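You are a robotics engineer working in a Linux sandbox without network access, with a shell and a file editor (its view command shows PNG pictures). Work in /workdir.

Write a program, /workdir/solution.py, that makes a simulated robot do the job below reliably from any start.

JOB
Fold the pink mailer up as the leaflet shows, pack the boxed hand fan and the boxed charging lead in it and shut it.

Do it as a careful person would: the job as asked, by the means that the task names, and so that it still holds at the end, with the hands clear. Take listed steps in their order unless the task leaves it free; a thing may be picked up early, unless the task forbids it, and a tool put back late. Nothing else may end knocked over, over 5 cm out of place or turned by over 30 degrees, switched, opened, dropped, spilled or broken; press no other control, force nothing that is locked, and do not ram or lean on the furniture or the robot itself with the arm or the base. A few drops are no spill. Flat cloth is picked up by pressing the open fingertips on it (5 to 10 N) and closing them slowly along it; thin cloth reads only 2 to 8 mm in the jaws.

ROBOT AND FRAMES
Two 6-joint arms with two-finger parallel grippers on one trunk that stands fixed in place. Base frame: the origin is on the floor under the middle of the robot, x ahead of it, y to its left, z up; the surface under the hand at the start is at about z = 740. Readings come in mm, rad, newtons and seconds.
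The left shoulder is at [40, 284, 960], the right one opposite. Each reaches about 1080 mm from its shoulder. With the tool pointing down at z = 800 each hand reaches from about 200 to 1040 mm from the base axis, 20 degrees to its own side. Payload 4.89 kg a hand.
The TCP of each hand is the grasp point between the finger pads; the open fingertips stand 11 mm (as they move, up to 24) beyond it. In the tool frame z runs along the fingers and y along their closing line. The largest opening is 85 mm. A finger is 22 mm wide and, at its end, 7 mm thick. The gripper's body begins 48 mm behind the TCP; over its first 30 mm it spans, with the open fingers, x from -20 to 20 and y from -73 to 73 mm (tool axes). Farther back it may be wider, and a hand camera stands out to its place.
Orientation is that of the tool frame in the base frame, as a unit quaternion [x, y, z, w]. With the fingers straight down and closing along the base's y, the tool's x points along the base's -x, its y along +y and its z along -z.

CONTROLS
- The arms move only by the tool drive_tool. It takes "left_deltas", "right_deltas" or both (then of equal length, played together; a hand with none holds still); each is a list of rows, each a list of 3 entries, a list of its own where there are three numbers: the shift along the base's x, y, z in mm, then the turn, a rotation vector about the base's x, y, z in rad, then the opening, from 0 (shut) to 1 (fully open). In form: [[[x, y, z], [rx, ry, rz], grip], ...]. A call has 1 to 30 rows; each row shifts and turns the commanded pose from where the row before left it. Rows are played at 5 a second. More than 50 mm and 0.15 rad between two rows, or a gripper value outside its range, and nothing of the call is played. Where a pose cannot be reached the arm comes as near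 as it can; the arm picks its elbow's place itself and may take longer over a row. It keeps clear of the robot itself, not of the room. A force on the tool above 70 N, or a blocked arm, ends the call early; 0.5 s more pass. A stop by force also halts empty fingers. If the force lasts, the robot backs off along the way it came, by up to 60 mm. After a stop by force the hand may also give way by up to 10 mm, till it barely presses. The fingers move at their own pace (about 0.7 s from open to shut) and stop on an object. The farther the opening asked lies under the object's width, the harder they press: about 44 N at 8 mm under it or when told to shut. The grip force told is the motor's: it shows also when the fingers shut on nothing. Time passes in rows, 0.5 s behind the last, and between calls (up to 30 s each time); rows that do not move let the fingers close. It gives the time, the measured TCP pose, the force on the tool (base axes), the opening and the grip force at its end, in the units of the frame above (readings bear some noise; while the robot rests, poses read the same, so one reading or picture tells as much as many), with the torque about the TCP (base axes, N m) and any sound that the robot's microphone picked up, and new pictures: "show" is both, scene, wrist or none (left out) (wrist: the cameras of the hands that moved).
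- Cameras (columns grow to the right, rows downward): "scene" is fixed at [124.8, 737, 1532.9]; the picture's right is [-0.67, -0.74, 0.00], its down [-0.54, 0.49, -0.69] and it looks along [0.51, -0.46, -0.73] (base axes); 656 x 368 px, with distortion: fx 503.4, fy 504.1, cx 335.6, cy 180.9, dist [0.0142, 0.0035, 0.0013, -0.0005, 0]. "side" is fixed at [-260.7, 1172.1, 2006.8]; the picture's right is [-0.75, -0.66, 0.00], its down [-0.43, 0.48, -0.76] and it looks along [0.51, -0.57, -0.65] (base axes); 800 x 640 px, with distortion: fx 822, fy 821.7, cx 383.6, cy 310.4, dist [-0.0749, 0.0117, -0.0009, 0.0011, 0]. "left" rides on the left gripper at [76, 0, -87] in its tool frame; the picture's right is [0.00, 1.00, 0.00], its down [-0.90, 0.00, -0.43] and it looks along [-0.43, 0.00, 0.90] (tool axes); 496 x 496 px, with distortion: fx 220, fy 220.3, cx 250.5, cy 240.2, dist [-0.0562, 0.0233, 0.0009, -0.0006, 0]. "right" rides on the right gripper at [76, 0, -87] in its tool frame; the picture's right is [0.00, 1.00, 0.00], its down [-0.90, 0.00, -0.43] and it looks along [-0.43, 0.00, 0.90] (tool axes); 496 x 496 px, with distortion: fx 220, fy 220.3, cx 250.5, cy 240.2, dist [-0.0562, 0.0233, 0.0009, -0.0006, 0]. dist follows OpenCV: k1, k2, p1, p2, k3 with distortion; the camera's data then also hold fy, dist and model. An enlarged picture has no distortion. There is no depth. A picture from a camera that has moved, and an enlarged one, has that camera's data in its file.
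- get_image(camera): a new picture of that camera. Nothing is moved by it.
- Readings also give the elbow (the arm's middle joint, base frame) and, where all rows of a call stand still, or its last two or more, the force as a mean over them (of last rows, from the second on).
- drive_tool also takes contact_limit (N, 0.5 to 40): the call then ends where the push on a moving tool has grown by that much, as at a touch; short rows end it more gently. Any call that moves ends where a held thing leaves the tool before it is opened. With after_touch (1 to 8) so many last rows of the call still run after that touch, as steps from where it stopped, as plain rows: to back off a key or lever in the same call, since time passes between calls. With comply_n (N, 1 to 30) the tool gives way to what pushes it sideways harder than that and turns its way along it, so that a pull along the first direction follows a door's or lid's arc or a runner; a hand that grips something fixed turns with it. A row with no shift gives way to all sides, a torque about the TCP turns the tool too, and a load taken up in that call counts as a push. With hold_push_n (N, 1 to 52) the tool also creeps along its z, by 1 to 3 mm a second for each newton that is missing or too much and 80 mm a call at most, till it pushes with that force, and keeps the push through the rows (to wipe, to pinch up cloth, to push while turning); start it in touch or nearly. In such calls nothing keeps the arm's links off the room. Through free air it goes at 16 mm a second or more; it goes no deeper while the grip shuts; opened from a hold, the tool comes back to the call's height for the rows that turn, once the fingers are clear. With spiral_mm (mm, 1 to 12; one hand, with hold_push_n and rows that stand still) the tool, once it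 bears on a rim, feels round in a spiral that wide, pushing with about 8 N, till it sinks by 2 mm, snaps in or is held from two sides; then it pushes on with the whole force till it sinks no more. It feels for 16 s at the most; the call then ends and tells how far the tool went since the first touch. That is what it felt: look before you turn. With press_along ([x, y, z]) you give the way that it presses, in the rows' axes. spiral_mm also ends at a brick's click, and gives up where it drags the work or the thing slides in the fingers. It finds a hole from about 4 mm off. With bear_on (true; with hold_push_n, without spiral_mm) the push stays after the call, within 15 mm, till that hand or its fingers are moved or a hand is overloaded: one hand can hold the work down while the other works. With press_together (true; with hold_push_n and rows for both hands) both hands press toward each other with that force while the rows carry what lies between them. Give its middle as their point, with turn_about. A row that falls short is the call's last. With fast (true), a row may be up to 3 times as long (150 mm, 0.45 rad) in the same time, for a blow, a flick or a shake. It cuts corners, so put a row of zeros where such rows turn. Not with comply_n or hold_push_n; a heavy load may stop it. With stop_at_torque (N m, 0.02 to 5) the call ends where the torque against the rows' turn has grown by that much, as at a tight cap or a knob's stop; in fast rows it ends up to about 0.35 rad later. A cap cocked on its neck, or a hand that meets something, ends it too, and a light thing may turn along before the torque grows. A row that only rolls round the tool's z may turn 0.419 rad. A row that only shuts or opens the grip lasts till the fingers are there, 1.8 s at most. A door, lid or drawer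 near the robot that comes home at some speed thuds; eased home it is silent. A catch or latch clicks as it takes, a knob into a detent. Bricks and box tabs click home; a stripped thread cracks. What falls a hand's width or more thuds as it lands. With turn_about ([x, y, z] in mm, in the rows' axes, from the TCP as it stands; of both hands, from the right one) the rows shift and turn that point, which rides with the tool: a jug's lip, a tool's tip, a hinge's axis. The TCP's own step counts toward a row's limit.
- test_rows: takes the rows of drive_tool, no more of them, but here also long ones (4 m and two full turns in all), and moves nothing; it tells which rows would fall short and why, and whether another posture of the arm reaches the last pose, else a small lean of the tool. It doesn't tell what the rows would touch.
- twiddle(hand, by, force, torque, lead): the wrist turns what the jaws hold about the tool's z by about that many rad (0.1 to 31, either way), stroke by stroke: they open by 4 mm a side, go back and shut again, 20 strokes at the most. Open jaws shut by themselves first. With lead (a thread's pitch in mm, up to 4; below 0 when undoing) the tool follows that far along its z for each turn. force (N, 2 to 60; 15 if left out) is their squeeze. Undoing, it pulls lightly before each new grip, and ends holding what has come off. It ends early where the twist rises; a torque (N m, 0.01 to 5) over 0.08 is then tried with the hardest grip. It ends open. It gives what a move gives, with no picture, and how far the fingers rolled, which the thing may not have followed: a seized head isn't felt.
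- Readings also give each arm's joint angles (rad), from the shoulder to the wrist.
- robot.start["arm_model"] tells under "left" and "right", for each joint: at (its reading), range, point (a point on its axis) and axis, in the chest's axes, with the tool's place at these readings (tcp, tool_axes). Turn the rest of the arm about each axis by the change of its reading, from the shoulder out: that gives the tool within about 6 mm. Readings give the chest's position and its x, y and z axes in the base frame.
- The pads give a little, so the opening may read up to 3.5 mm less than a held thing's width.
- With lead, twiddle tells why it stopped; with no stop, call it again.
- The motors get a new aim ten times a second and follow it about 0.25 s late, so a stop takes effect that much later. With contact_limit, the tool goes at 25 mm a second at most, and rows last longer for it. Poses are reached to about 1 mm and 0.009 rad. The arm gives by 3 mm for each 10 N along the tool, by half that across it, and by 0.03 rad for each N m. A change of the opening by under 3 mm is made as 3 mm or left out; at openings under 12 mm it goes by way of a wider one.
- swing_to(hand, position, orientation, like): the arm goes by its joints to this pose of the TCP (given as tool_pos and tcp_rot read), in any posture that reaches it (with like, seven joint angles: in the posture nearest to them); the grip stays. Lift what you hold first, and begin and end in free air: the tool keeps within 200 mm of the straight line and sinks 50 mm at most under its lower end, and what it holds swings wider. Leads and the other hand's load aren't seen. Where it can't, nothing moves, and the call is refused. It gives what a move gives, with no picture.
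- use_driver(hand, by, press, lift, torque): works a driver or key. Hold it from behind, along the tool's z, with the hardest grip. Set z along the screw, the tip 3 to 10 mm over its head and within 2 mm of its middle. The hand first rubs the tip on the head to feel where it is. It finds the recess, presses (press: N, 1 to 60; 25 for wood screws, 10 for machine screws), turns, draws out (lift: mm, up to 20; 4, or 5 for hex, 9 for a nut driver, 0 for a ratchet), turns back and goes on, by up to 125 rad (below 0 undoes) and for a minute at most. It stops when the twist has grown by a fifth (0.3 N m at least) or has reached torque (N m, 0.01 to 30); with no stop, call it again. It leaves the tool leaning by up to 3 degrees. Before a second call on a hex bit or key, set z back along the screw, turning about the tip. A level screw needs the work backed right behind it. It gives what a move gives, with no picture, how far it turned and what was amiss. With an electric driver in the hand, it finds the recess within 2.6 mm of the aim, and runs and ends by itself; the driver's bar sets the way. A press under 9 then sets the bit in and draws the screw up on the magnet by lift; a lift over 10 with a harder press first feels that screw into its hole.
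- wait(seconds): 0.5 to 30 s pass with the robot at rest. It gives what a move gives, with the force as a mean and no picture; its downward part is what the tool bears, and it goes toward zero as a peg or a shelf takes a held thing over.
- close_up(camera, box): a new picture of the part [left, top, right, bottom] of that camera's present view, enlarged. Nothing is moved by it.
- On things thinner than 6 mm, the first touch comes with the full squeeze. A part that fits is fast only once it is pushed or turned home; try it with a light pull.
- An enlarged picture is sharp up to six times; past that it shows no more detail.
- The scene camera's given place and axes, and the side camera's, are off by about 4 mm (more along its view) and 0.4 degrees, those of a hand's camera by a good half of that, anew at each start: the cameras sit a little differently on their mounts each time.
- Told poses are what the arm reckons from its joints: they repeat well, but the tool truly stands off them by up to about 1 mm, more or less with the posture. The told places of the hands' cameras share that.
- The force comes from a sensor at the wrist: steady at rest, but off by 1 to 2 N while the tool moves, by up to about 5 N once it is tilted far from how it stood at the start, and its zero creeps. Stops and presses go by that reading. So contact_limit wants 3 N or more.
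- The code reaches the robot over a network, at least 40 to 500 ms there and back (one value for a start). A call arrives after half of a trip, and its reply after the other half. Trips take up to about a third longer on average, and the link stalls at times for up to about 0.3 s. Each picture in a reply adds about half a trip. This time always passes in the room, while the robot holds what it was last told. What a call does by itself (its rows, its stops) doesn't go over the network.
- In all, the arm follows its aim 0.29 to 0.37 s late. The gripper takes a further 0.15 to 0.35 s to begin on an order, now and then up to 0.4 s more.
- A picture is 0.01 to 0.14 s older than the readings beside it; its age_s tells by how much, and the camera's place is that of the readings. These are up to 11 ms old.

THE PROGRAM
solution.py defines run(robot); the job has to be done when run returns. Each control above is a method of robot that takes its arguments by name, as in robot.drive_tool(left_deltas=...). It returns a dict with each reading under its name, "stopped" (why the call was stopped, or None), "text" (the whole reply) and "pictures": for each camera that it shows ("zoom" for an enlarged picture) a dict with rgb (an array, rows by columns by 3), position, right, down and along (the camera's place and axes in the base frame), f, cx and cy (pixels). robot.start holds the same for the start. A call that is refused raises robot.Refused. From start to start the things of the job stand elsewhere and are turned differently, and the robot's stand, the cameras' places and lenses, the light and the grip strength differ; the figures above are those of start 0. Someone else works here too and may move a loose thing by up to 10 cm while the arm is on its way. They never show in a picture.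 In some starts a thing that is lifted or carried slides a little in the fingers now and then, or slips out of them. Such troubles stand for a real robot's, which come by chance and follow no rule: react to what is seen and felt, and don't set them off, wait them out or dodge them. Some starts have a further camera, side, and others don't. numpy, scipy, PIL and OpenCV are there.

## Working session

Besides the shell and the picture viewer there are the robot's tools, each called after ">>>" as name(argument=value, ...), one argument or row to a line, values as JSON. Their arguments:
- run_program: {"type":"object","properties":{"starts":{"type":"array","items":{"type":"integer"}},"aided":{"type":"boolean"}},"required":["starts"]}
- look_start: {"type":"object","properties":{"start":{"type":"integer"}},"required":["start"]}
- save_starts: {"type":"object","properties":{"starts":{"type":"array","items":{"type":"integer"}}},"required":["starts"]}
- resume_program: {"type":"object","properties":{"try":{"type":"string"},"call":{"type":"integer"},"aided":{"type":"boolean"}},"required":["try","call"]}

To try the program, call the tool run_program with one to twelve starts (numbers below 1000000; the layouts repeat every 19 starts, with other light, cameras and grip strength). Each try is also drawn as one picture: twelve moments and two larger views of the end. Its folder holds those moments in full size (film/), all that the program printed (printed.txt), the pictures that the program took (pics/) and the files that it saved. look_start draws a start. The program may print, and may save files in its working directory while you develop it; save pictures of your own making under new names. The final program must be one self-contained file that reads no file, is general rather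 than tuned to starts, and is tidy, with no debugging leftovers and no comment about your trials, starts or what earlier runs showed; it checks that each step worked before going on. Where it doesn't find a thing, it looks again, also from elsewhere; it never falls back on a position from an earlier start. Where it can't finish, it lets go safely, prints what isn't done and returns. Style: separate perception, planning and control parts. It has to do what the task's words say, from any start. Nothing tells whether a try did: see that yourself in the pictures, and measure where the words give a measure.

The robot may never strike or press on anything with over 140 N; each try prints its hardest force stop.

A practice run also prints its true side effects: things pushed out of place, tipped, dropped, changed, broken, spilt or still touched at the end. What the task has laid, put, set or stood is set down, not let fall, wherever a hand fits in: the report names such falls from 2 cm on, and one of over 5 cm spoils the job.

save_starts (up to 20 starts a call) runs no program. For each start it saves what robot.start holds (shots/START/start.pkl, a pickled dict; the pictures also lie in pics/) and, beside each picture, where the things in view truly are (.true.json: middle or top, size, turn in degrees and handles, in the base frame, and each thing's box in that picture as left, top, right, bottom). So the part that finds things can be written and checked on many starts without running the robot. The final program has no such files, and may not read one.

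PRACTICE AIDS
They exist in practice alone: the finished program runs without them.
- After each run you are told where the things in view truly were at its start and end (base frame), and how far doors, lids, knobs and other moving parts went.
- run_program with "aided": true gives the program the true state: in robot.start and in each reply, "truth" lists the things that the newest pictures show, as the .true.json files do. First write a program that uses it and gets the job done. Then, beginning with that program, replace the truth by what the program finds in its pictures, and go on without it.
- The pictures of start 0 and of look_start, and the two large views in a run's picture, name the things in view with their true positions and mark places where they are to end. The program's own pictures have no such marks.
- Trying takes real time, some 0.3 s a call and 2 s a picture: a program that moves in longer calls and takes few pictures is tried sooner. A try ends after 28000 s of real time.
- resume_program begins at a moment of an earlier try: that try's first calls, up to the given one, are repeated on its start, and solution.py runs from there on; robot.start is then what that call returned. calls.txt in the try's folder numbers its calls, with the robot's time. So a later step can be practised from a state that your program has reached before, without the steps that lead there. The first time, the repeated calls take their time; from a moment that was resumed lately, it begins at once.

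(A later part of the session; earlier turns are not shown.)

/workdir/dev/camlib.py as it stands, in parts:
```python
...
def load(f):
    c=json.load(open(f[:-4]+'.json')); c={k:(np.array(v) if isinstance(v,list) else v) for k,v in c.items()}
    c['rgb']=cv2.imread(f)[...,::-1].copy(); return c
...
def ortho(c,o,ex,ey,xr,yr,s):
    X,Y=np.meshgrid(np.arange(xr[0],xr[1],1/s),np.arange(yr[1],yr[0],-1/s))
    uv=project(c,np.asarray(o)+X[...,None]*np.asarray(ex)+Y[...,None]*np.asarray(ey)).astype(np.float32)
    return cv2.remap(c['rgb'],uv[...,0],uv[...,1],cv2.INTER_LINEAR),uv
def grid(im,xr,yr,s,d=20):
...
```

>>> run_program(
  starts=[19,20,22,23,28,30,32,37],
  aided=true,
)

```text
start 19: the program ran to its end; ended at 16 s after 11 calls; force stops 0; side effects: mailer back is still touched; mailer lid is still touched; picture: runs/041_start19/film.png
truly, at the start (base frame, mm): pink mailer middle [576.0, 110.0, 741.0], turned -114.0 degrees; boxed hand fan middle [637.0, -236.0, 758.0], turned 93.0 degrees; pink mailer inside top [579.0, 109.0, 743.0], turned -114.0 degrees; boxed charging lead middle [762.0, -195.0, 749.0], turned 73.0 degrees; electric cross screwdriver middle [563.0, -521.0, 899.0], turned 0.0 degrees; cross screwdriver middle [648.0, -521.0, 841.0], turned 0.0 degrees; way bar (green end pushed in: it drives in; red: o middle [563.0, -526.0, 848.0], slid to 5.0 (shut -5.0, open 5.0); pink mailer left front ear middle [538.0, 276.0, 741.0], turned to -0.0 degrees (shut 90.0, open 0.0); electric cross screwdriver shaft middle [563.0, -520.0, 795.0], turned to -0.0 degrees (shut 0.0, open 360.0); pink mailer right lid wing middle [713.0, -89.0, 741.0], turned to 0.0 degrees (shut 90.0, open 0.0); pink mailer front wall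 middle [481.0, 153.0, 741.0], turned to 0.0 degrees (shut 90.0, open 0.0); pink mailer right back ear middle [614.0, -55.0, 741.0], turned to 0.0 degrees (shut 90.0, open 0.0); pink mailer right inner wall middle [483.0, -97.0, 741.0], turned to 0.0 degrees (shut 90.0, open 0.0); pink mailer left outer wall middle [636.0, 244.0, 741.0], turned to -0.0 degrees (shut 90.0, open 0.0); pink mailer left wall top middle [652.0, 281.0, 741.0], turned to 0.0 degrees (shut 90.0, open 0.0); pink mailer right wall top middle [499.0, -60.0, 741.0], turned to 0.0 degrees (shut 90.0, open 0.0)
truly, at the end (base frame, mm): pink mailer middle [581.0, 114.0, 741.0], turned -113.0 degrees; boxed hand fan middle [637.0, -236.0, 758.0], turned 93.0 degrees; pink mailer inside top [585.0, 112.0, 743.0], turned -113.0 degrees; boxed charging lead middle [762.0, -195.0, 749.0], turned 73.0 degrees; pink mailer back wall middle [677.0, 72.0, 741.0], turned to 0.0 degrees (shut 90.0, open 0.0); pink mailer lid middle [771.0, 32.0, 741.0], turned to 0.0 degrees (shut 90.0, open 0.0); pink mailer left back ear middle [729.0, 197.0, 742.0], turned to 0.1 degrees (shut 90.0, open 0.0); pink mailer left lid wing middle [821.0, 146.0, 742.0], turned to 0.1 degrees (shut 90.0, open 0.0); pink mailer right back ear middle [622.0, -51.0, 742.0], turned to 0.1 degrees (shut 90.0, open 0.0); pink mailer left front ear middle [541.0, 279.0, 742.0], turned to -0.0 degrees (shut 90.0, open 0.0); pink mailer right lid wing middle [721.0, -84.0, 742.0], turned to 0.1 degrees (shut 90.0, open 0.0); pink mailer left outer wall middle [639.0, 248.0, 742.0], turned to 0.0 degrees (shut 90.0, open 0.0); pink mailer tuck flap middle [861.0, -8.0, 741.0], turned to -0.0 degrees (shut 90.0, open 0.0); pink mailer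 right outer wall middle [523.0, -20.0, 742.0], turned to 0.0 degrees (shut 90.0, open 0.0); pink mailer left wall top middle [656.0, 285.0, 742.0], turned to 0.2 degrees (shut 90.0, open 0.0); pink mailer front wall middle [486.0, 155.0, 742.0], turned to 0.1 degrees (shut 90.0, open 0.0)
truly, parts that move: way bar (green end pushed in: it drives in; red: o slides from -5 (shut) to 5 (open) mm: 5 at the start, 5 to 5 on the way, 5 at the end; pink mailer left front ear turns from 90 (shut) to 0 (open) degrees: -0 at the start, -0 to -0 on the way, -0 at the end; electric cross screwdriver shaft turns from 0 (shut) to 360 (open) degrees: -0 at the start, -0 to -0 on the way, -0 at the end; pink mailer right lid wing turns from 90 (shut) to 0 (open) degrees: 0 at the start, 0 to 0.1 on the way, 0.1 at the end; pink mailer front wall turns from 90 (shut) to 0 (open) degrees: 0 at the start, 0 to 0.1 on the way, 0.1 at the end; pink mailer right back ear turns from 90 (shut) to 0 (open) degrees: 0 at the start, 0 to 0.1 on the way, 0.1 at the end; pink mailer right inner wall turns from 90 (shut) to 0 (open) degrees: 0 at the start, 0 to 0 on the way, -0 at the end; pink mailer left outer wall turns from 90 (shut) to 0 (open) degrees: -0 at the start, -0 to -0 on the way, 0 at the end

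start 20: the program ran to its end; ended at 21 s after 11 calls; force stops 0; side effects: mailer is still touched; mailer back is still touched; picture: runs/041_start20/film.png
truly, at the start (base frame, mm): pink mailer middle [645.0, 202.0, 741.0], turned -60.0 degrees; boxed hand fan middle [742.0, -208.0, 758.0], turned -117.0 degrees; pink mailer inside top [648.0, 204.0, 743.0], turned -60.0 degrees; boxed charging lead middle [616.0, -165.0, 749.0], turned 164.0 degrees; pink mailer left outer wall middle [573.0, 329.0, 741.0], turned to -0.0 degrees (shut 90.0, open 0.0); pink mailer left wall top middle [552.0, 365.0, 741.0], turned to 0.0 degrees (shut 90.0, open 0.0); pink mailer left inner wall middle [533.0, 400.0, 741.0], turned to 0.0 degrees (shut 90.0, open 0.0); pink mailer left back ear middle [667.0, 370.0, 741.0], turned to 0.0 degrees (shut 90.0, open 0.0); pink mailer left front ear middle [489.0, 269.0, 741.0], turned to -0.0 degrees (shut 90.0, open 0.0); pink mailer back wall middle [735.0, 254.0, 741.0], turned to -0.0 degrees (shut 90.0, open 0.0); electric cross screwdriver middle [663.0, -521.0, 899.0], turned 0.0 degrees; pink mailer right front ear middle [622.0, 34.0, 741.0], turned to -0.0 degrees (shut 90.0, open 0.0); pink mailer front wall middle [555.0, 151.0, 741.0], turned to 0.0 degrees (shut 90.0, open 0.0); pink mailer left lid wing middle [763.0, 413.0, 741.0], turned to 0.0 degrees (shut 90.0, open 0.0); pink mailer right inner wall middle [757.0, 5.0, 741.0], turned to 0.0 degrees (shut 90.0, open 0.0); way bar (green end pushed in: it drives in; red: o middle [663.0, -526.0, 848.0], slid to 5.0 (shut -5.0, open 5.0)
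truly, at the end (base frame, mm): pink mailer middle [640.0, 201.0, 741.0], turned -62.0 degrees; boxed hand fan middle [742.0, -208.0, 758.0], turned -117.0 degrees; pink mailer inside top [644.0, 203.0, 743.0], turned -62.0 degrees; boxed charging lead middle [616.0, -165.0, 749.0], turned 164.0 degrees; pink mailer back wall middle [732.0, 250.0, 741.0], turned to 0.0 degrees (shut 90.0, open 0.0); pink mailer right outer wall middle [710.0, 72.0, 741.0], turned to 0.0 degrees (shut 90.0, open 0.0); pink mailer right back ear middle [795.0, 131.0, 742.0], turned to 0.1 degrees (shut 90.0, open 0.0); pink mailer right wall top middle [729.0, 36.0, 742.0], turned to -0.0 degrees (shut 90.0, open 0.0); pink mailer front wall middle [549.0, 151.0, 742.0], turned to 0.1 degrees (shut 90.0, open 0.0); pink mailer left front ear middle [486.0, 270.0, 742.0], turned to 0.0 degrees (shut 90.0, open 0.0); pink mailer right front ear middle [614.0, 33.0, 742.0], turned to 0.0 degrees (shut 90.0, open 0.0); pink mailer lid middle [822.0, 299.0, 742.0], turned to -0.0 degrees (shut 90.0, open 0.0); pink mailer right inner wall middle [748.0, 1.0, 742.0], turned to -0.0 degrees (shut 90.0, open 0.0); pink mailer right lid wing middle [882.0, 189.0, 742.0], turned to 0.1 degrees (shut 90.0, open 0.0); pink mailer left outer wall middle [571.0, 329.0, 742.0], turned to 0.3 degrees (shut 90.0, open 0.0); pink mailer left back ear middle [666.0, 368.0, 742.0], turned to 0.0 degrees (shut 90.0, open 0.0)
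truly, parts that move: pink mailer left outer wall turns from 90 (shut) to 0 (open) degrees: -0 at the start, -0 to 0.3 on the way, 0.3 at the end; pink mailer left wall top turns from 90 (shut) to 0 (open) degrees: 0 at the start, 0 to 0 on the way, 0 at the end; pink mailer left inner wall turns from 90 (shut) to 0 (open) degrees: 0 at the start, 0 to 0 on the way, 0 at the end; pink mailer left back ear turns from 90 (shut) to 0 (open) degrees: 0 at the start, 0 to 0 on the way, 0 at the end; pink mailer left front ear turns from 90 (shut) to 0 (open) degrees: -0 at the start, -0 to -0 on the way, 0 at the end; pink mailer back wall turns from 90 (shut) to 0 (open) degrees: -0 at the start, -0 to -0 on the way, 0 at the end; pink mailer right front ear turns from 90 (shut) to 0 (open) degrees: -0 at the start, -0 to -0 on the way, 0 at the end; pink mailer front wall turns from 90 (shut) to 0 (open) degrees: 0 at the start, 0 to 0.1 on the way, 0.1 at the end

start 22: the program ran to its end; ended at 14 s after 11 calls; force stops 0; side effects: mailer is still touched; mailer back is still touched; picture: runs/041_start22/film.png
truly, at the start (base frame, mm): pink mailer middle [589.0, 142.0, 741.0], turned -85.0 degrees; boxed hand fan middle [652.0, -192.0, 758.0], turned 171.0 degrees; pink mailer inside top [593.0, 142.0, 743.0], turned -85.0 degrees; boxed charging lead middle [903.0, -57.0, 749.0], turned 30.0 degrees; pink mailer left outer wall middle [576.0, 287.0, 741.0], turned to -0.0 degrees (shut 90.0, open 0.0); pink mailer left wall top middle [573.0, 328.0, 741.0], turned to 0.0 degrees (shut 90.0, open 0.0); pink mailer left front ear middle [475.0, 267.0, 741.0], turned to -0.0 degrees (shut 90.0, open 0.0); pink mailer left inner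 wall middle [569.0, 368.0, 741.0], turned to 0.0 degrees (shut 90.0, open 0.0); pink mailer left back ear middle [680.0, 285.0, 741.0], turned to 0.0 degrees (shut 90.0, open 0.0); pink mailer front wall middle [486.0, 133.0, 741.0], turned to 0.0 degrees (shut 90.0, open 0.0); pink mailer back wall middle [693.0, 151.0, 741.0], turned to -0.0 degrees (shut 90.0, open 0.0); pink mailer left lid wing middle [784.0, 284.0, 741.0], turned to 0.0 degrees (shut 90.0, open 0.0); pink mailer right inner wall middle [609.0, -85.0, 741.0], turned to 0.0 degrees (shut 90.0, open 0.0); electric cross screwdriver middle [613.0, -471.0, 899.0], turned 0.0 degrees; pink mailer lid middle [795.0, 159.0, 741.0], turned to -0.0 degrees (shut 90.0, open 0.0); pink mailer right wall top middle [605.0, -45.0, 741.0], turned to 0.0 degrees (shut 90.0, open 0.0)
truly, at the end (base frame, mm): pink mailer middle [592.0, 144.0, 741.0], turned -85.0 degrees; boxed hand fan middle [652.0, -192.0, 758.0], turned 171.0 degrees; pink mailer inside top [596.0, 145.0, 743.0], turned -85.0 degrees; boxed charging lead middle [903.0, -57.0, 749.0], turned 30.0 degrees; pink mailer back wall middle [695.0, 153.0, 741.0], turned to 0.0 degrees (shut 90.0, open 0.0); pink mailer right back ear middle [705.0, 18.0, 742.0], turned to 0.0 degrees (shut 90.0, open 0.0); pink mailer lid middle [797.0, 161.0, 741.0], turned to 0.0 degrees (shut 90.0, open 0.0); pink mailer right lid wing middle [808.0, 36.0, 742.0], turned to 0.1 degrees (shut 90.0, open 0.0); pink mailer right outer wall middle [603.0, -1.0, 742.0], turned to 0.0 degrees (shut 90.0, open 0.0); pink mailer left front ear middle [478.0, 271.0, 742.0], turned to -0.0 degrees (shut 90.0, open 0.0); pink mailer left back ear middle [683.0, 287.0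, 742.0], turned to 0.0 degrees (shut 90.0, open 0.0); pink mailer right wall top middle [607.0, -42.0, 742.0], turned to 0.0 degrees (shut 90.0, open 0.0); pink mailer left outer wall middle [580.0, 290.0, 742.0], turned to 0.0 degrees (shut 90.0, open 0.0); pink mailer left lid wing middle [788.0, 286.0, 742.0], turned to 0.0 degrees (shut 90.0, open 0.0); pink mailer left wall top middle [576.0, 331.0, 742.0], turned to -0.0 degrees (shut 90.0, open 0.0); pink mailer front wall middle [488.0, 136.0, 742.0], turned to 0.0 degrees (shut 90.0, open 0.0)
truly, parts that move: pink mailer left outer wall turns from 90 (shut) to 0 (open) degrees: -0 at the start, -0 to -0 on the way, 0 at the end; pink mailer left wall top turns from 90 (shut) to 0 (open) degrees: 0 at the start, 0 to 0 on the way, -0 at the end; pink mailer left front ear turns from 90 (shut) to 0 (open) degrees: -0 at the start, -0 to -0 on the way, -0 at the end; pink mailer left inner wall turns from 90 (shut) to 0 (open) degrees: 0 at the start, 0 to 0 on the way, 0 at the end; pink mailer left back ear turns from 90 (shut) to 0 (open) degrees: 0 at the start, 0 to 0 on the way, 0 at the end; pink mailer front wall turns from 90 (shut) to 0 (open) degrees: 0 at the start, 0 to 0 on the way, 0 at the end; pink mailer back wall turns from 90 (shut) to 0 (open) degrees: -0 at the start, -0 to -0 on the way, 0 at the end; pink mailer left lid wing turns from 90 (shut) to 0 (open) degrees: 0 at the start, 0 to 0 on the way, 0 at the end

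start 23: the program ran to its end; ended at 16 s after 11 calls; force stops 0; side effects: mailer is still touched; mailer back is still touched; picture: runs/041_start23/film.png
truly, at the start (base frame, mm): pink mailer middle [674.0, 67.0, 741.0], turned -86.0 degrees; boxed hand fan middle [914.0, -215.0, 758.0], turned -177.0 degrees; pink mailer inside top [678.0, 67.0, 743.0], turned -86.0 degrees; boxed charging lead middle [673.0, -284.0, 749.0], turned 114.0 degrees; pink mailer left front ear middle [562.0, 195.0, 741.0], turned to -0.0 degrees (shut 90.0, open 0.0); pink mailer front wall middle [571.0, 60.0, 741.0], turned to 0.0 degrees (shut 90.0, open 0.0); pink mailer left outer wall middle [664.0, 213.0, 741.0], turned to -0.0 degrees (shut 90.0, open 0.0); pink mailer left wall top middle [661.0, 253.0, 741.0], turned to 0.0 degrees (shut 90.0, open 0.0); pink mailer left inner wall middle [658.0, 294.0, 741.0], turned to 0.0 degrees (shut 90.0, open 0.0); pink mailer left back ear middle [767.0, 209.0, 741.0], turned to 0.0 degrees (shut 90.0, open 0.0); pink mailer right front ear middle [581.0, -75.0, 741.0], turned to -0.0 degrees (shut 90.0, open 0.0); pink mailer back wall middle [778.0, 74.0, 741.0], turned to -0.0 degrees (shut 90.0, open 0.0); pink mailer right inner wall middle [690.0, -159.0, 741.0], turned to 0.0 degrees (shut 90.0, open 0.0); pink mailer right wall top middle [687.0, -119.0, 741.0], turned to 0.0 degrees (shut 90.0, open 0.0); pink mailer right outer wall middle [684.0, -79.0, 741.0], turned to -0.0 degrees (shut 90.0, open 0.0); pink mailer right back ear middle [786.0, -60.0, 741.0], turned to 0.0 degrees (shut 90.0, open 0.0)
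truly, at the end (base frame, mm): pink mailer middle [669.0, 69.0, 741.0], turned -86.0 degrees; boxed hand fan middle [914.0, -215.0, 758.0], turned -177.0 degrees; pink mailer inside top [673.0, 69.0, 743.0], turned -86.0 degrees; boxed charging lead middle [673.0, -284.0, 749.0], turned 114.0 degrees; pink mailer back wall middle [772.0, 76.0, 741.0], turned to 0.0 degrees (shut 90.0, open 0.0); pink mailer right outer wall middle [678.0, -77.0, 742.0], turned to 0.0 degrees (shut 90.0, open 0.0); pink mailer front wall middle [565.0, 62.0, 742.0], turned to 0.0 degrees (shut 90.0, open 0.0); pink mailer right back ear middle [780.0, -59.0, 742.0], turned to 0.1 degrees (shut 90.0, open 0.0); pink mailer right wall top middle [681.0, -117.0, 742.0], turned to 0.0 degrees (shut 90.0, open 0.0); pink mailer left front ear middle [557.0, 197.0, 742.0], turned to 0.0 degrees (shut 90.0, open 0.0); pink mailer right front ear middle [575.0, -73.0, 742.0], turned to 0.0 degrees (shut 90.0, open 0.0); pink mailer left outer wall middle [659.0, 215.0, 742.0], turned to 0.0 degrees (shut 90.0, open 0.0); pink mailer left back ear middle [762.0, 211.0, 742.0], turned to 0.1 degrees (shut 90.0, open 0.0); pink mailer lid middle [875.0, 83.0, 742.0], turned to 0.0 degrees (shut 90.0, open 0.0); pink mailer left wall top middle [656.0, 255.0, 742.0], turned to -0.0 degrees (shut 90.0, open 0.0); pink mailer right inner wall middle [684.0, -158.0, 742.0], turned to 0.0 degrees (shut 90.0, open 0.0)
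truly, parts that move: pink mailer left front ear turns from 90 (shut) to 0 (open) degrees: -0 at the start, -0 to -0 on the way, 0 at the end; pink mailer front wall turns from 90 (shut) to 0 (open) degrees: 0 at the start, 0 to 0 on the way, 0 at the end; pink mailer left outer wall turns from 90 (shut) to 0 (open) degrees: -0 at the start, -0 to -0 on the way, 0 at the end; pink mailer left wall top turns from 90 (shut) to 0 (open) degrees: 0 at the start, 0 to 0 on the way, -0 at the end; pink mailer left inner wall turns from 90 (shut) to 0 (open) degrees: 0 at the start, 0 to 0 on the way, 0 at the end; pink mailer left back ear turns from 90 (shut) to 0 (open) degrees: 0 at the start, 0 to 0.1 on the way, 0.1 at the end; pink mailer right front ear turns from 90 (shut) to 0 (open) degrees: -0 at the start, -0 to -0 on the way, 0 at the end; pink mailer back wall turns from 90 (shut) to 0 (open) degrees: -0 at the start, -0 to -0 on the way, 0 at the end

start 28: the program ran to its end; ended at 17 s after 11 calls; force stops 0; side effects: mailer is still touched; mailer back is still touched; picture: runs/041_start28/film.png
truly, at the start (base frame, mm): pink mailer middle [631.0, 104.0, 741.0], turned -91.0 degrees; boxed hand fan middle [778.0, -234.0, 758.0], turned -87.0 degrees; pink mailer inside top [635.0, 104.0, 743.0], turned -91.0 degrees; boxed charging lead middle [874.0, -177.0, 749.0], turned -83.0 degrees; electric cross screwdriver middle [663.0, -571.0, 899.0], turned 0.0 degrees; cross screwdriver middle [748.0, -571.0, 841.0], turned 0.0 degrees; way bar (green end pushed in: it drives in; red: o middle [663.0, -576.0, 848.0], slid to 5.0 (shut -5.0, open 5.0); electric cross screwdriver shaft middle [663.0, -570.0, 795.0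], turned to -0.0 degrees (shut 0.0, open 360.0); pink mailer left front ear middle [530.0, 240.0, 741.0], turned to -0.0 degrees (shut 90.0, open 0.0); pink mailer front wall middle [527.0, 105.0, 741.0], turned to 0.0 degrees (shut 90.0, open 0.0); pink mailer left outer wall middle [632.0, 250.0, 741.0], turned to -0.0 degrees (shut 90.0, open 0.0); pink mailer left wall top middle [633.0, 291.0, 741.0], turned to 0.0 degrees (shut 90.0, open 0.0); pink mailer right inner wall middle [629.0, -123.0, 741.0], turned to 0.0 degrees (shut 90.0, open 0.0); pink mailer left inner wall middle [633.0, 331.0, 741.0], turned to 0.0 degrees (shut 90.0, open 0.0); boxed spare switch middle [991.0, -446.0, 760.0], turned -90.0 degrees; pink mailer left back ear middle [735.0, 238.0, 741.0], turned to 0.0 degrees (shut 90.0, open 0.0)
truly, at the end (base frame, mm): pink mailer middle [630.0, 105.0, 741.0], turned -90.0 degrees; boxed hand fan middle [778.0, -234.0, 758.0], turned -87.0 degrees; pink mailer inside top [634.0, 105.0, 743.0], turned -90.0 degrees; boxed charging lead middle [874.0, -177.0, 749.0], turned -83.0 degrees; pink mailer back wall middle [734.0, 104.0, 741.0], turned to -0.0 degrees (shut 90.0, open 0.0); pink mailer right back ear middle [732.0, -31.0, 742.0], turned to 0.0 degrees (shut 90.0, open 0.0); pink mailer right outer wall middle [629.0, -41.0, 742.0], turned to 0.0 degrees (shut 90.0, open 0.0); pink mailer lid middle [837.0, 104.0, 741.0], turned to 0.0 degrees (shut 90.0, open 0.0); pink mailer left front ear middle [528.0, 241.0, 742.0], turned to 0.0 degrees (shut 90.0, open 0.0); pink mailer front wall middle [527.0, 106.0, 742.0], turned to 0.0 degrees (shut 90.0, open 0.0); pink mailer left back ear middle [734.0, 239.0, 742.0], turned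 to 0.0 degrees (shut 90.0, open 0.0); pink mailer right wall top middle [629.0, -82.0, 742.0], turned to -0.0 degrees (shut 90.0, open 0.0); pink mailer right lid wing middle [837.0, -22.0, 742.0], turned to 0.1 degrees (shut 90.0, open 0.0); pink mailer left outer wall middle [631.0, 251.0, 742.0], turned to 0.0 degrees (shut 90.0, open 0.0); pink mailer right front ear middle [527.0, -29.0, 742.0], turned to 0.0 degrees (shut 90.0, open 0.0); pink mailer left wall top middle [631.0, 292.0, 742.0], turned to -0.0 degrees (shut 90.0, open 0.0)
truly, parts that move: way bar (green end pushed in: it drives in; red: o slides from -5 (shut) to 5 (open) mm: 5 at the start, 5 to 5 on the way, 5 at the end; electric cross screwdriver shaft turns from 0 (shut) to 360 (open) degrees: -0 at the start, -0 to -0 on the way, -0 at the end; pink mailer left front ear turns from 90 (shut) to 0 (open) degrees: -0 at the start, -0 to -0 on the way, 0 at the end; pink mailer front wall turns from 90 (shut) to 0 (open) degrees: 0 at the start, 0 to 0 on the way, 0 at the end; pink mailer left outer wall turns from 90 (shut) to 0 (open) degrees: -0 at the start, -0 to -0 on the way, 0 at the end; pink mailer left wall top turns from 90 (shut) to 0 (open) degrees: 0 at the start, 0 to 0 on the way, -0 at the end; pink mailer right inner wall turns from 90 (shut) to 0 (open) degrees: 0 at the start, 0 to 0 on the way, -0 at the end; pink mailer left inner wall turns from 90 (shut) to 0 (open) degrees: 0 at the start, 0 to 0 on the way, 0 at the end

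start 30: the program crashed; ended at 6 s after 4 calls; force stops 0; side effects: none; picture: runs/041_start30/film.png
truly, at the start (base frame, mm): pink mailer middle [691.0, 200.0, 741.0], turned -64.0 degrees; boxed hand fan middle [625.0, -52.0, 758.0], turned -40.0 degrees; pink mailer inside top [694.0, 202.0, 743.0], turned -64.0 degrees; boxed charging lead middle [784.0, -134.0, 749.0], turned -145.0 degrees; pink mailer left front ear middle [540.0, 278.0, 741.0], turned to -0.0 degrees (shut 90.0, open 0.0); pink mailer left outer wall middle [628.0, 332.0, 741.0], turned to -0.0 degrees (shut 90.0, open 0.0); pink mailer left wall top middle [610.0, 369.0, 741.0], turned to 0.0 degrees (shut 90.0, open 0.0); pink mailer left inner wall middle [593.0, 405.0, 741.0], turned to 0.0 degrees (shut 90.0, open 0.0); pink mailer front wall middle [597.0, 155.0, 741.0], turned to 0.0 degrees (shut 90.0, open 0.0); pink mailer left back ear middle [725.0, 366.0, 741.0], turned to 0.0 degrees (shut 90.0, open 0.0); electric cross screwdriver middle [663.0, -421.0, 899.0], turned 0.0 degrees; pink mailer right front ear middle [656.0, 34.0, 741.0], turned to -0.0 degrees (shut 90.0, open 0.0); way bar (green end pushed in: it drives in; red: o middle [663.0, -426.0, 848.0], slid to 5.0 (shut -5.0, open 5.0); pink mailer back wall middle [785.0, 245.0, 741.0], turned to -0.0 degrees (shut 90.0, open 0.0); cross screwdriver middle [748.0, -421.0, 841.0], turned 0.0 degrees; electric cross screwdriver shaft middle [663.0, -420.0, 795.0], turned to -0.0 degrees (shut 0.0, open 360.0)
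truly, at the end (base frame, mm): pink mailer middle [691.0, 200.0, 741.0], turned -64.0 degrees; boxed hand fan middle [625.0, -52.0, 758.0], turned -40.0 degrees; pink mailer inside top [694.0, 202.0, 743.0], turned -64.0 degrees; boxed charging lead middle [784.0, -134.0, 749.0], turned -145.0 degrees; pink mailer left back ear middle [725.0, 366.0, 741.0], turned to 0.0 degrees (shut 90.0, open 0.0); pink mailer left outer wall middle [628.0, 332.0, 741.0], turned to -0.0 degrees (shut 90.0, open 0.0); pink mailer right outer wall middle [754.0, 68.0, 741.0], turned to -0.0 degrees (shut 90.0, open 0.0); pink mailer right back ear middle [842.0, 123.0, 741.0], turned to 0.0 degrees (shut 90.0, open 0.0); pink mailer right wall top middle [771.0, 32.0, 741.0], turned to 0.0 degrees (shut 90.0, open 0.0); pink mailer left wall top middle [610.0, 369.0, 741.0], turned to 0.0 degrees (shut 90.0, open 0.0); pink mailer right inner wall middle [789.0, -5.0, 741.0], turned to 0.0 degrees (shut 90.0, open 0.0); pink mailer left inner wall middle [593.0, 405.0, 741.0], turned to 0.0 degrees (shut 90.0, open 0.0); pink mailer back wall middle [785.0, 245.0, 741.0], turned to -0.0 degrees (shut 90.0, open 0.0); pink mailer left lid wing middle [823.0, 403.0, 741.0], turned to 0.0 degrees (shut 90.0, open 0.0); pink mailer right front ear middle [656.0, 34.0, 741.0], turned to -0.0 degrees (shut 90.0, open 0.0); pink mailer left front ear middle [540.0, 278.0, 741.0], turned to -0.0 degrees (shut 90.0, open 0.0)
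truly, parts that move: pink mailer left front ear turns from 90 (shut) to 0 (open) degrees: -0 at the start, -0 to -0 on the way, -0 at the end; pink mailer left outer wall turns from 90 (shut) to 0 (open) degrees: -0 at the start, -0 to -0 on the way, -0 at the end; pink mailer left wall top turns from 90 (shut) to 0 (open) degrees: 0 at the start, 0 to 0 on the way, 0 at the end; pink mailer left inner wall turns from 90 (shut) to 0 (open) degrees: 0 at the start, 0 to 0 on the way, 0 at the end; pink mailer front wall turns from 90 (shut) to 0 (open) degrees: 0 at the start, 0 to 0 on the way, 0 at the end; pink mailer left back ear turns from 90 (shut) to 0 (open) degrees: 0 at the start, 0 to 0 on the way, 0 at the end; pink mailer right front ear turns from 90 (shut) to 0 (open) degrees: -0 at the start, -0 to -0 on the way, -0 at the end; way bar (green end pushed in: it drives in; red: o slides from -5 (shut) to 5 (open) mm: 5 at the start, 5 to 5 on the way, 5 at the end
Traceback (most recent call last):
  File "solution.py", line 298, in run
    b.move(**{HAND[s]:F([s*130,60,190],lean(s,0),1) for s in (1,-1)}); shot(b,'B'); F=Fr(b)
    ~~~~~~^^^^^^^^^^^^^^^^^^^^^^^^^^^^^^^^^^^^^^^^^^^^^^^^^^^^^^^^^^^
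  File "solution.py", line 72, in move
    return s.path(step,astep,show,opts,**{h:[v] for h,v in goals.items()})
           ~~~~~~^^^^^^^^^^^^^^^^^^^^^^^^^^^^^^^^^^^^^^^^^^^^^^^^^^^^^^^^^
  File "solution.py", line 60, in path
    if any('out of reach' in k or 'leant' in k for k in ex) or 'blocked' in st or 'passed its limit' in st: raise RuntimeError('fault')
                                                                                                            ^^^^^^^^^^^^^^^^^^^^^^^^^^^
RuntimeError: fault

start 32: the program ran to its end; ended at 16 s after 11 calls; force stops 0; side effects: mailer is still touched; mailer back is still touched; picture: runs/041_start32/film.png
truly, at the start (base frame, mm): pink mailer middle [641.0, 87.0, 741.0], turned -121.0 degrees; boxed hand fan middle [547.0, -326.0, 758.0], turned -161.0 degrees; pink mailer inside top [644.0, 85.0, 743.0], turned -121.0 degrees; boxed charging lead middle [715.0, -255.0, 749.0], turned 81.0 degrees; pink mailer right lid wing middle [753.0, -127.0, 741.0], turned to 0.0 degrees (shut 90.0, open 0.0); cross screwdriver middle [648.0, -621.0, 841.0], turned 0.0 degrees; pink mailer left front ear middle [623.0, 256.0, 741.0], turned to -0.0 degrees (shut 90.0, open 0.0); pink mailer right back ear middle [659.0, -81.0, 741.0], turned to 0.0 degrees (shut 90.0, open 0.0); electric cross screwdriver middle [563.0, -621.0, 899.0], turned 0.0 degrees; pink mailer left outer wall middle [716.0, 212.0, 741.0], turned to -0.0 degrees (shut 90.0, open 0.0); pink mailer right inner wall middle [523.0, -107.0, 741.0], turned to 0.0 degrees (shut 90.0, open 0.0); pink mailer left wall top middle [737.0, 247.0, 741.0], turned to 0.0 degrees (shut 90.0, open 0.0); pink mailer front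 wall middle [552.0, 141.0, 741.0], turned to 0.0 degrees (shut 90.0, open 0.0); pink mailer left inner wall middle [758.0, 282.0, 741.0], turned to 0.0 degrees (shut 90.0, open 0.0); pink mailer right wall top middle [544.0, -73.0, 741.0], turned to 0.0 degrees (shut 90.0, open 0.0); pink mailer right outer wall middle [565.0, -38.0, 741.0], turned to -0.0 degrees (shut 90.0, open 0.0)
truly, at the end (base frame, mm): pink mailer middle [641.0, 88.0, 741.0], turned -121.0 degrees; boxed hand fan middle [547.0, -326.0, 758.0], turned -161.0 degrees; pink mailer inside top [645.0, 86.0, 743.0], turned -121.0 degrees; boxed charging lead middle [715.0, -255.0, 749.0], turned 81.0 degrees; pink mailer back wall middle [730.0, 35.0, 741.0], turned to 0.0 degrees (shut 90.0, open 0.0); pink mailer left back ear middle [799.0, 151.0, 742.0], turned to 0.0 degrees (shut 90.0, open 0.0); pink mailer right back ear middle [659.0, -80.0, 742.0], turned to 0.0 degrees (shut 90.0, open 0.0); pink mailer lid middle [818.0, -18.0, 741.0], turned to 0.0 degrees (shut 90.0, open 0.0); pink mailer left outer wall middle [716.0, 213.0, 741.0], turned to 0.0 degrees (shut 90.0, open 0.0); pink mailer right outer wall middle [566.0, -37.0, 742.0], turned to 0.0 degrees (shut 90.0, open 0.0); pink mailer front wall middle [552.0, 142.0, 742.0], turned to 0.0 degrees (shut 90.0, open 0.0); pink mailer left front ear middle [623.0, 257.0, 742.0], turned to 0.0 degrees (shut 90.0, open 0.0); pink mailer left wall top middle [737.0, 248.0, 742.0], turned to -0.0 degrees (shut 90.0, open 0.0); pink mailer left lid wing middle [883.0, 89.0, 742.0], turned to 0.0 degrees (shut 90.0, open 0.0); pink mailer right wall top middle [545.0, -72.0, 742.0], turned to -0.0 degrees (shut 90.0, open 0.0);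 pink mailer right lid wing middle [754.0, -126.0, 742.0], turned to 0.0 degrees (shut 90.0, open 0.0)
truly, parts that move: pink mailer right lid wing turns from 90 (shut) to 0 (open) degrees: 0 at the start, 0 to 0 on the way, 0 at the end; pink mailer left front ear turns from 90 (shut) to 0 (open) degrees: -0 at the start, -0 to -0 on the way, 0 at the end; pink mailer right back ear turns from 90 (shut) to 0 (open) degrees: 0 at the start, 0 to 0 on the way, 0 at the end; pink mailer left outer wall turns from 90 (shut) to 0 (open) degrees: -0 at the start, -0 to -0 on the way, 0 at the end; pink mailer right inner wall turns from 90 (shut) to 0 (open) degrees: 0 at the start, 0 to 0 on the way, -0 at the end; pink mailer left wall top turns from 90 (shut) to 0 (open) degrees: 0 at the start, 0 to 0 on the way, -0 at the end; pink mailer front wall turns from 90 (shut) to 0 (open) degrees: 0 at the start, 0 to 0 on the way, 0 at the end; pink mailer left inner wall turns from 90 (shut) to 0 (open) degrees: 0 at the start, 0 to 0 on the way, 0 at the end

start 37: the program ran to its end; ended at 16 s after 11 calls; force stops 0; side effects: mailer is still touched; mailer back is still touched; picture: runs/041_start37/film.png
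truly, at the start (base frame, mm): pink mailer middle [630.0, 38.0, 741.0], turned -103.0 degrees; boxed hand fan middle [583.0, -268.0, 758.0], turned 167.0 degrees; pink mailer inside top [634.0, 38.0, 743.0], turned -103.0 degrees; boxed charging lead middle [867.0, -297.0, 749.0], turned 126.0 degrees; pink mailer left wall top middle [673.0, 220.0, 741.0], turned to 0.0 degrees (shut 90.0, open 0.0); pink mailer left inner wall middle [682.0, 260.0, 741.0], turned to 0.0 degrees (shut 90.0, open 0.0); pink mailer left outer wall middle [664.0, 181.0, 741.0], turned to -0.0 degrees (shut 90.0, open 0.0); electric cross screwdriver middle [613.0, -621.0, 899.0], turned 0.0 degrees; pink mailer left front ear middle [561.0, 193.0, 741.0], turned to -0.0 degrees (shut 90.0, open 0.0); pink mailer left back ear middle [761.0, 147.0, 741.0], turned to 0.0 degrees (shut 90.0, open 0.0); cross screwdriver middle [698.0, -621.0, 841.0], turned 0.0 degrees; pink mailer right inner wall middle [579.0, -183.0, 741.0], turned to 0.0 degrees (shut 90.0, open 0.0); way bar (green end pushed in: it drives in; red: o middle [613.0, -625.0, 848.0], slid to 5.0 (shut -5.0, open 5.0); pink mailer right wall top middle [588.0, -144.0, 741.0], turned to 0.0 degrees (shut 90.0, open 0.0); pink mailer front wall middle [529.0, 62.0, 741.0], turned to 0.0 degrees (shut 90.0, open 0.0); pink mailer back wall middle [732.0, 15.0, 741.0], turned to -0.0 degrees (shut 90.0, open 0.0)
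truly, at the end (base frame, mm): pink mailer middle [630.0, 39.0, 741.0], turned -103.0 degrees; boxed hand fan middle [583.0, -268.0, 758.0], turned 167.0 degrees; pink mailer inside top [634.0, 38.0, 743.0], turned -103.0 degrees; boxed charging lead middle [867.0, -297.0, 749.0], turned 126.0 degrees; pink mailer back wall middle [732.0, 15.0, 741.0], turned to -0.0 degrees (shut 90.0, open 0.0); pink mailer right back ear middle [700.0, -116.0, 742.0], turned to 0.0 degrees (shut 90.0, open 0.0); pink mailer lid middle [831.0, -8.0, 742.0], turned to 0.0 degrees (shut 90.0, open 0.0); pink mailer right outer wall middle [597.0, -104.0, 742.0], turned to 0.0 degrees (shut 90.0, open 0.0); pink mailer left back ear middle [761.0, 147.0, 741.0], turned to 0.0 degrees (shut 90.0, open 0.0); pink mailer left front ear middle [561.0, 193.0, 742.0], turned to -0.0 degrees (shut 90.0, open 0.0); pink mailer front wall middle [529.0, 62.0, 741.0], turned to -0.0 degrees (shut 90.0, open 0.0); pink mailer left outer wall middle [664.0, 181.0, 741.0], turned to 0.0 degrees (shut 90.0, open 0.0); pink mailer right lid wing middle [803.0, -131.0, 742.0], turned to 0.0 degrees (shut 90.0, open 0.0); pink mailer right wall top middle [588.0, -143.0, 742.0], turned to -0.0 degrees (shut 90.0, open 0.0); pink mailer left lid wing middle [861.0, 114.0, 742.0], turned to 0.0 degrees (shut 90.0, open 0.0); pink mailer left wall top middle [673.0, 220.0, 742.0], turned to -0.0 degrees (shut 90.0, open 0.0)
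truly, parts that move: pink mailer left wall top turns from 90 (shut) to 0 (open) degrees: 0 at the start, 0 to 0 on the way, -0 at the end; pink mailer left inner wall turns from 90 (shut) to 0 (open) degrees: 0 at the start, 0 to 0 on the way, 0 at the end; pink mailer left outer wall turns from 90 (shut) to 0 (open) degrees: -0 at the start, -0 to -0 on the way, 0 at the end; pink mailer left front ear turns from 90 (shut) to 0 (open) degrees: -0 at the start, -0 to -0 on the way, -0 at the end; pink mailer left back ear turns from 90 (shut) to 0 (open) degrees: 0 at the start, 0 to 0 on the way, 0 at the end; pink mailer right inner wall turns from 90 (shut) to 0 (open) degrees: 0 at the start, 0 to 0 on the way, -0 at the end; way bar (green end pushed in: it drives in; red: o slides from -5 (shut) to 5 (open) mm: 5 at the start, 5 to 5 on the way, 5 at the end; pink mailer right wall top turns from 90 (shut) to 0 (open) degrees: 0 at the start, 0 to 0 on the way, -0 at the end
```

```bash
cd /workdir; for d in $(ls -d runs/* | tail -8); do echo $d; cat $d/log.txt | cut -c1-170; done
```

```text
runs/041_start19
A [('m', [576.0, 110.0], -114.0), ('boxed h', [637.0, -236.0], 93.0), ('boxed c', [762.0, -195.0], 73.0)]
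B [('m', [576.0, 110.0], -114.0), ('boxed h', [637.0, -236.0], 93.0), ('boxed c', [762.0, -195.0], 73.0)]
C [('m', [576.0, 110.0], -114.0), ('boxed h', [637.0, -236.0], 93.0), ('boxed c', [762.0, -195.0], 73.0)]
13.2 hold! R[51 75  7][ 3 -3 12] m[ 576.  110.  741. -114.    0.]
goal [615. 140. 740.]
16.3 dragged! R[51 74  6][ 4 -6 11] m[ 581.  114.  741. -113.    0.]
runs/041_start20
A [('m', [645.0, 202.0], -60.0), ('boxed h', [742.0, -208.0], -117.0), ('boxed c', [616.0, -165.0], 164.0)]
B [('m', [645.0, 202.0], -60.0), ('boxed h', [742.0, -208.0], -117.0), ('boxed c', [616.0, -165.0], 164.0)]
C [('m', [645.0, 202.0], -60.0), ('boxed h', [742.0, -208.0], -117.0), ('boxed c', [616.0, -165.0], 164.0)]
15.7 hold! R[50 76  7][-1 -2 13] m[645. 202. 741. -60.   0.]
goal [615. 232. 740.]
20.4 dragged! R[49 79  6][-4  6 13] m[640. 201. 741. -62.   0.]
runs/041_start22
A [('m', [589.0, 142.0], -85.0), ('boxed h', [652.0, -192.0], 171.0), ('boxed c', [903.0, -57.0], 30.0)]
B [('m', [589.0, 142.0], -85.0), ('boxed h', [652.0, -192.0], 171.0), ('boxed c', [903.0, -57.0], 30.0)]
C [('m', [589.0, 142.0], -85.0), ('boxed h', [652.0, -192.0], 171.0), ('boxed c', [903.0, -57.0], 30.0)]
12.1 hold! R[50 75  7][ 1 -4 12] m[589. 142. 741. -85.   0.]
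goal [615. 172. 740.]
14.1 dragged! R[53 75  6][ 5 -4 11] m[592. 144. 741. -85.   0.]
runs/041_start23
A [('m', [674.0, 67.0], -86.0), ('boxed h', [914.0, -215.0], -177.0), ('boxed c', [673.0, -284.0], 114.0)]
B [('m', [674.0, 67.0], -86.0), ('boxed h', [914.0, -215.0], -177.0), ('boxed c', [673.0, -284.0], 114.0)]
C [('m', [674.0, 67.0], -86.0), ('boxed h', [914.0, -215.0], -177.0), ('boxed c', [673.0, -284.0], 114.0)]
13.1 hold! R[50 75  7][ 1 -4 12] m[674.  67. 741. -86.   0.]
goal [615.  97. 740.]
16.2 dragged! R[51 78  6][ 3  4 11] m[669.  69. 741. -86.   0.]
runs/041_start28
A [('m', [631.0, 104.0], -91.0), ('boxed h', [778.0, -234.0], -87.0), ('boxed c', [874.0, -177.0], -83.0)]
B [('m', [631.0, 104.0], -91.0), ('boxed h', [778.0, -234.0], -87.0), ('boxed c', [874.0, -177.0], -83.0)]
C [('m', [631.0, 104.0], -91.0), ('boxed h', [778.0, -234.0], -87.0), ('boxed c', [874.0, -177.0], -83.0)]
13.8 hold! R[51 75  8][ 0 -3 11] m[631. 104. 741. -91.   0.]
goal [615. 134. 740.]
16.4 dragged! R[53 77  7][ 5  2 11] m[630. 105. 741. -90.   0.]
runs/041_start30
A [('m', [691.0, 200.0], -64.0), ('boxed h', [625.0, -52.0], -40.0), ('boxed c', [784.0, -134.0], -145.0)]
   ! {'right hand out of reach, approached as far as the arm can': 'row 16 (row 16: joint 3 at its end (1
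runs/041_start32
A [('m', [641.0, 87.0], -121.0), ('boxed h', [547.0, -326.0], -161.0), ('boxed c', [715.0, -255.0], 81.0)]
B [('m', [641.0, 87.0], -121.0), ('boxed h', [547.0, -326.0], -161.0), ('boxed c', [715.0, -255.0], 81.0)]
C [('m', [641.0, 87.0], -121.0), ('boxed h', [547.0, -326.0], -161.0), ('boxed c', [715.0, -255.0], 81.0)]
12.3 hold! R[50 75  7][ 3 -2 11] m[ 641.   87.  741. -121.    0.]
goal [615. 117. 740.]
16.1 dragged! R[51 75  3][ 7 -2 10] m[ 641.   88.  741. -121.    0.]
runs/041_start37
A [('m', [630.0, 38.0], -103.0), ('boxed h', [583.0, -268.0], 167.0), ('boxed c', [867.0, -297.0], 126.0)]
B [('m', [630.0, 38.0], -103.0), ('boxed h', [583.0, -268.0], 167.0), ('boxed c', [867.0, -297.0], 126.0)]
C [('m', [630.0, 38.0], -103.0), ('boxed h', [583.0, -268.0], 167.0), ('boxed c', [867.0, -297.0], 126.0)]
13.0 hold! R[50 75  6][ 1 -3 11] m[ 630.   38.  741. -103.    0.]
goal [615.  68. 740.]
15.5 dragged! R[51 75  3][ 4 -1  7] m[ 630.   39.  741. -103.    0.]
```

```bash
cd /workdir/dev
python3 - <<'P'
import pickle,glob,numpy as np,cv2
from camlib import *
ims=[]
for d in sorted(glob.glob('../runs/041_*')):
    R=pickle.load(open(d+'/rec.pkl','rb')); o=[]
    for r,yr in zip(R[:2],((-800,-100),(-100,550))):
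        im,_=ortho(r['pic'],[0,0,741],[0,-1,0],[1,0,0],yr,(350,1150),0.4); o.append(grid(im,yr,(350,1150),0.4,100))
    im=np.hstack(o); cv2.putText(im,d[-2:],(40,300),0,0.7,(255,255,255),2); ims.append(im)
ims.append(cv2.resize(R[0]['pic']['rgb'],ims[0].shape[1::-1]))
cv2.imwrite('../pics/a.png',np.vstack([np.hstack(ims[i:i+3]) for i in (0,3,6)])[...,::-1])
P
```

```text
(no output)
```

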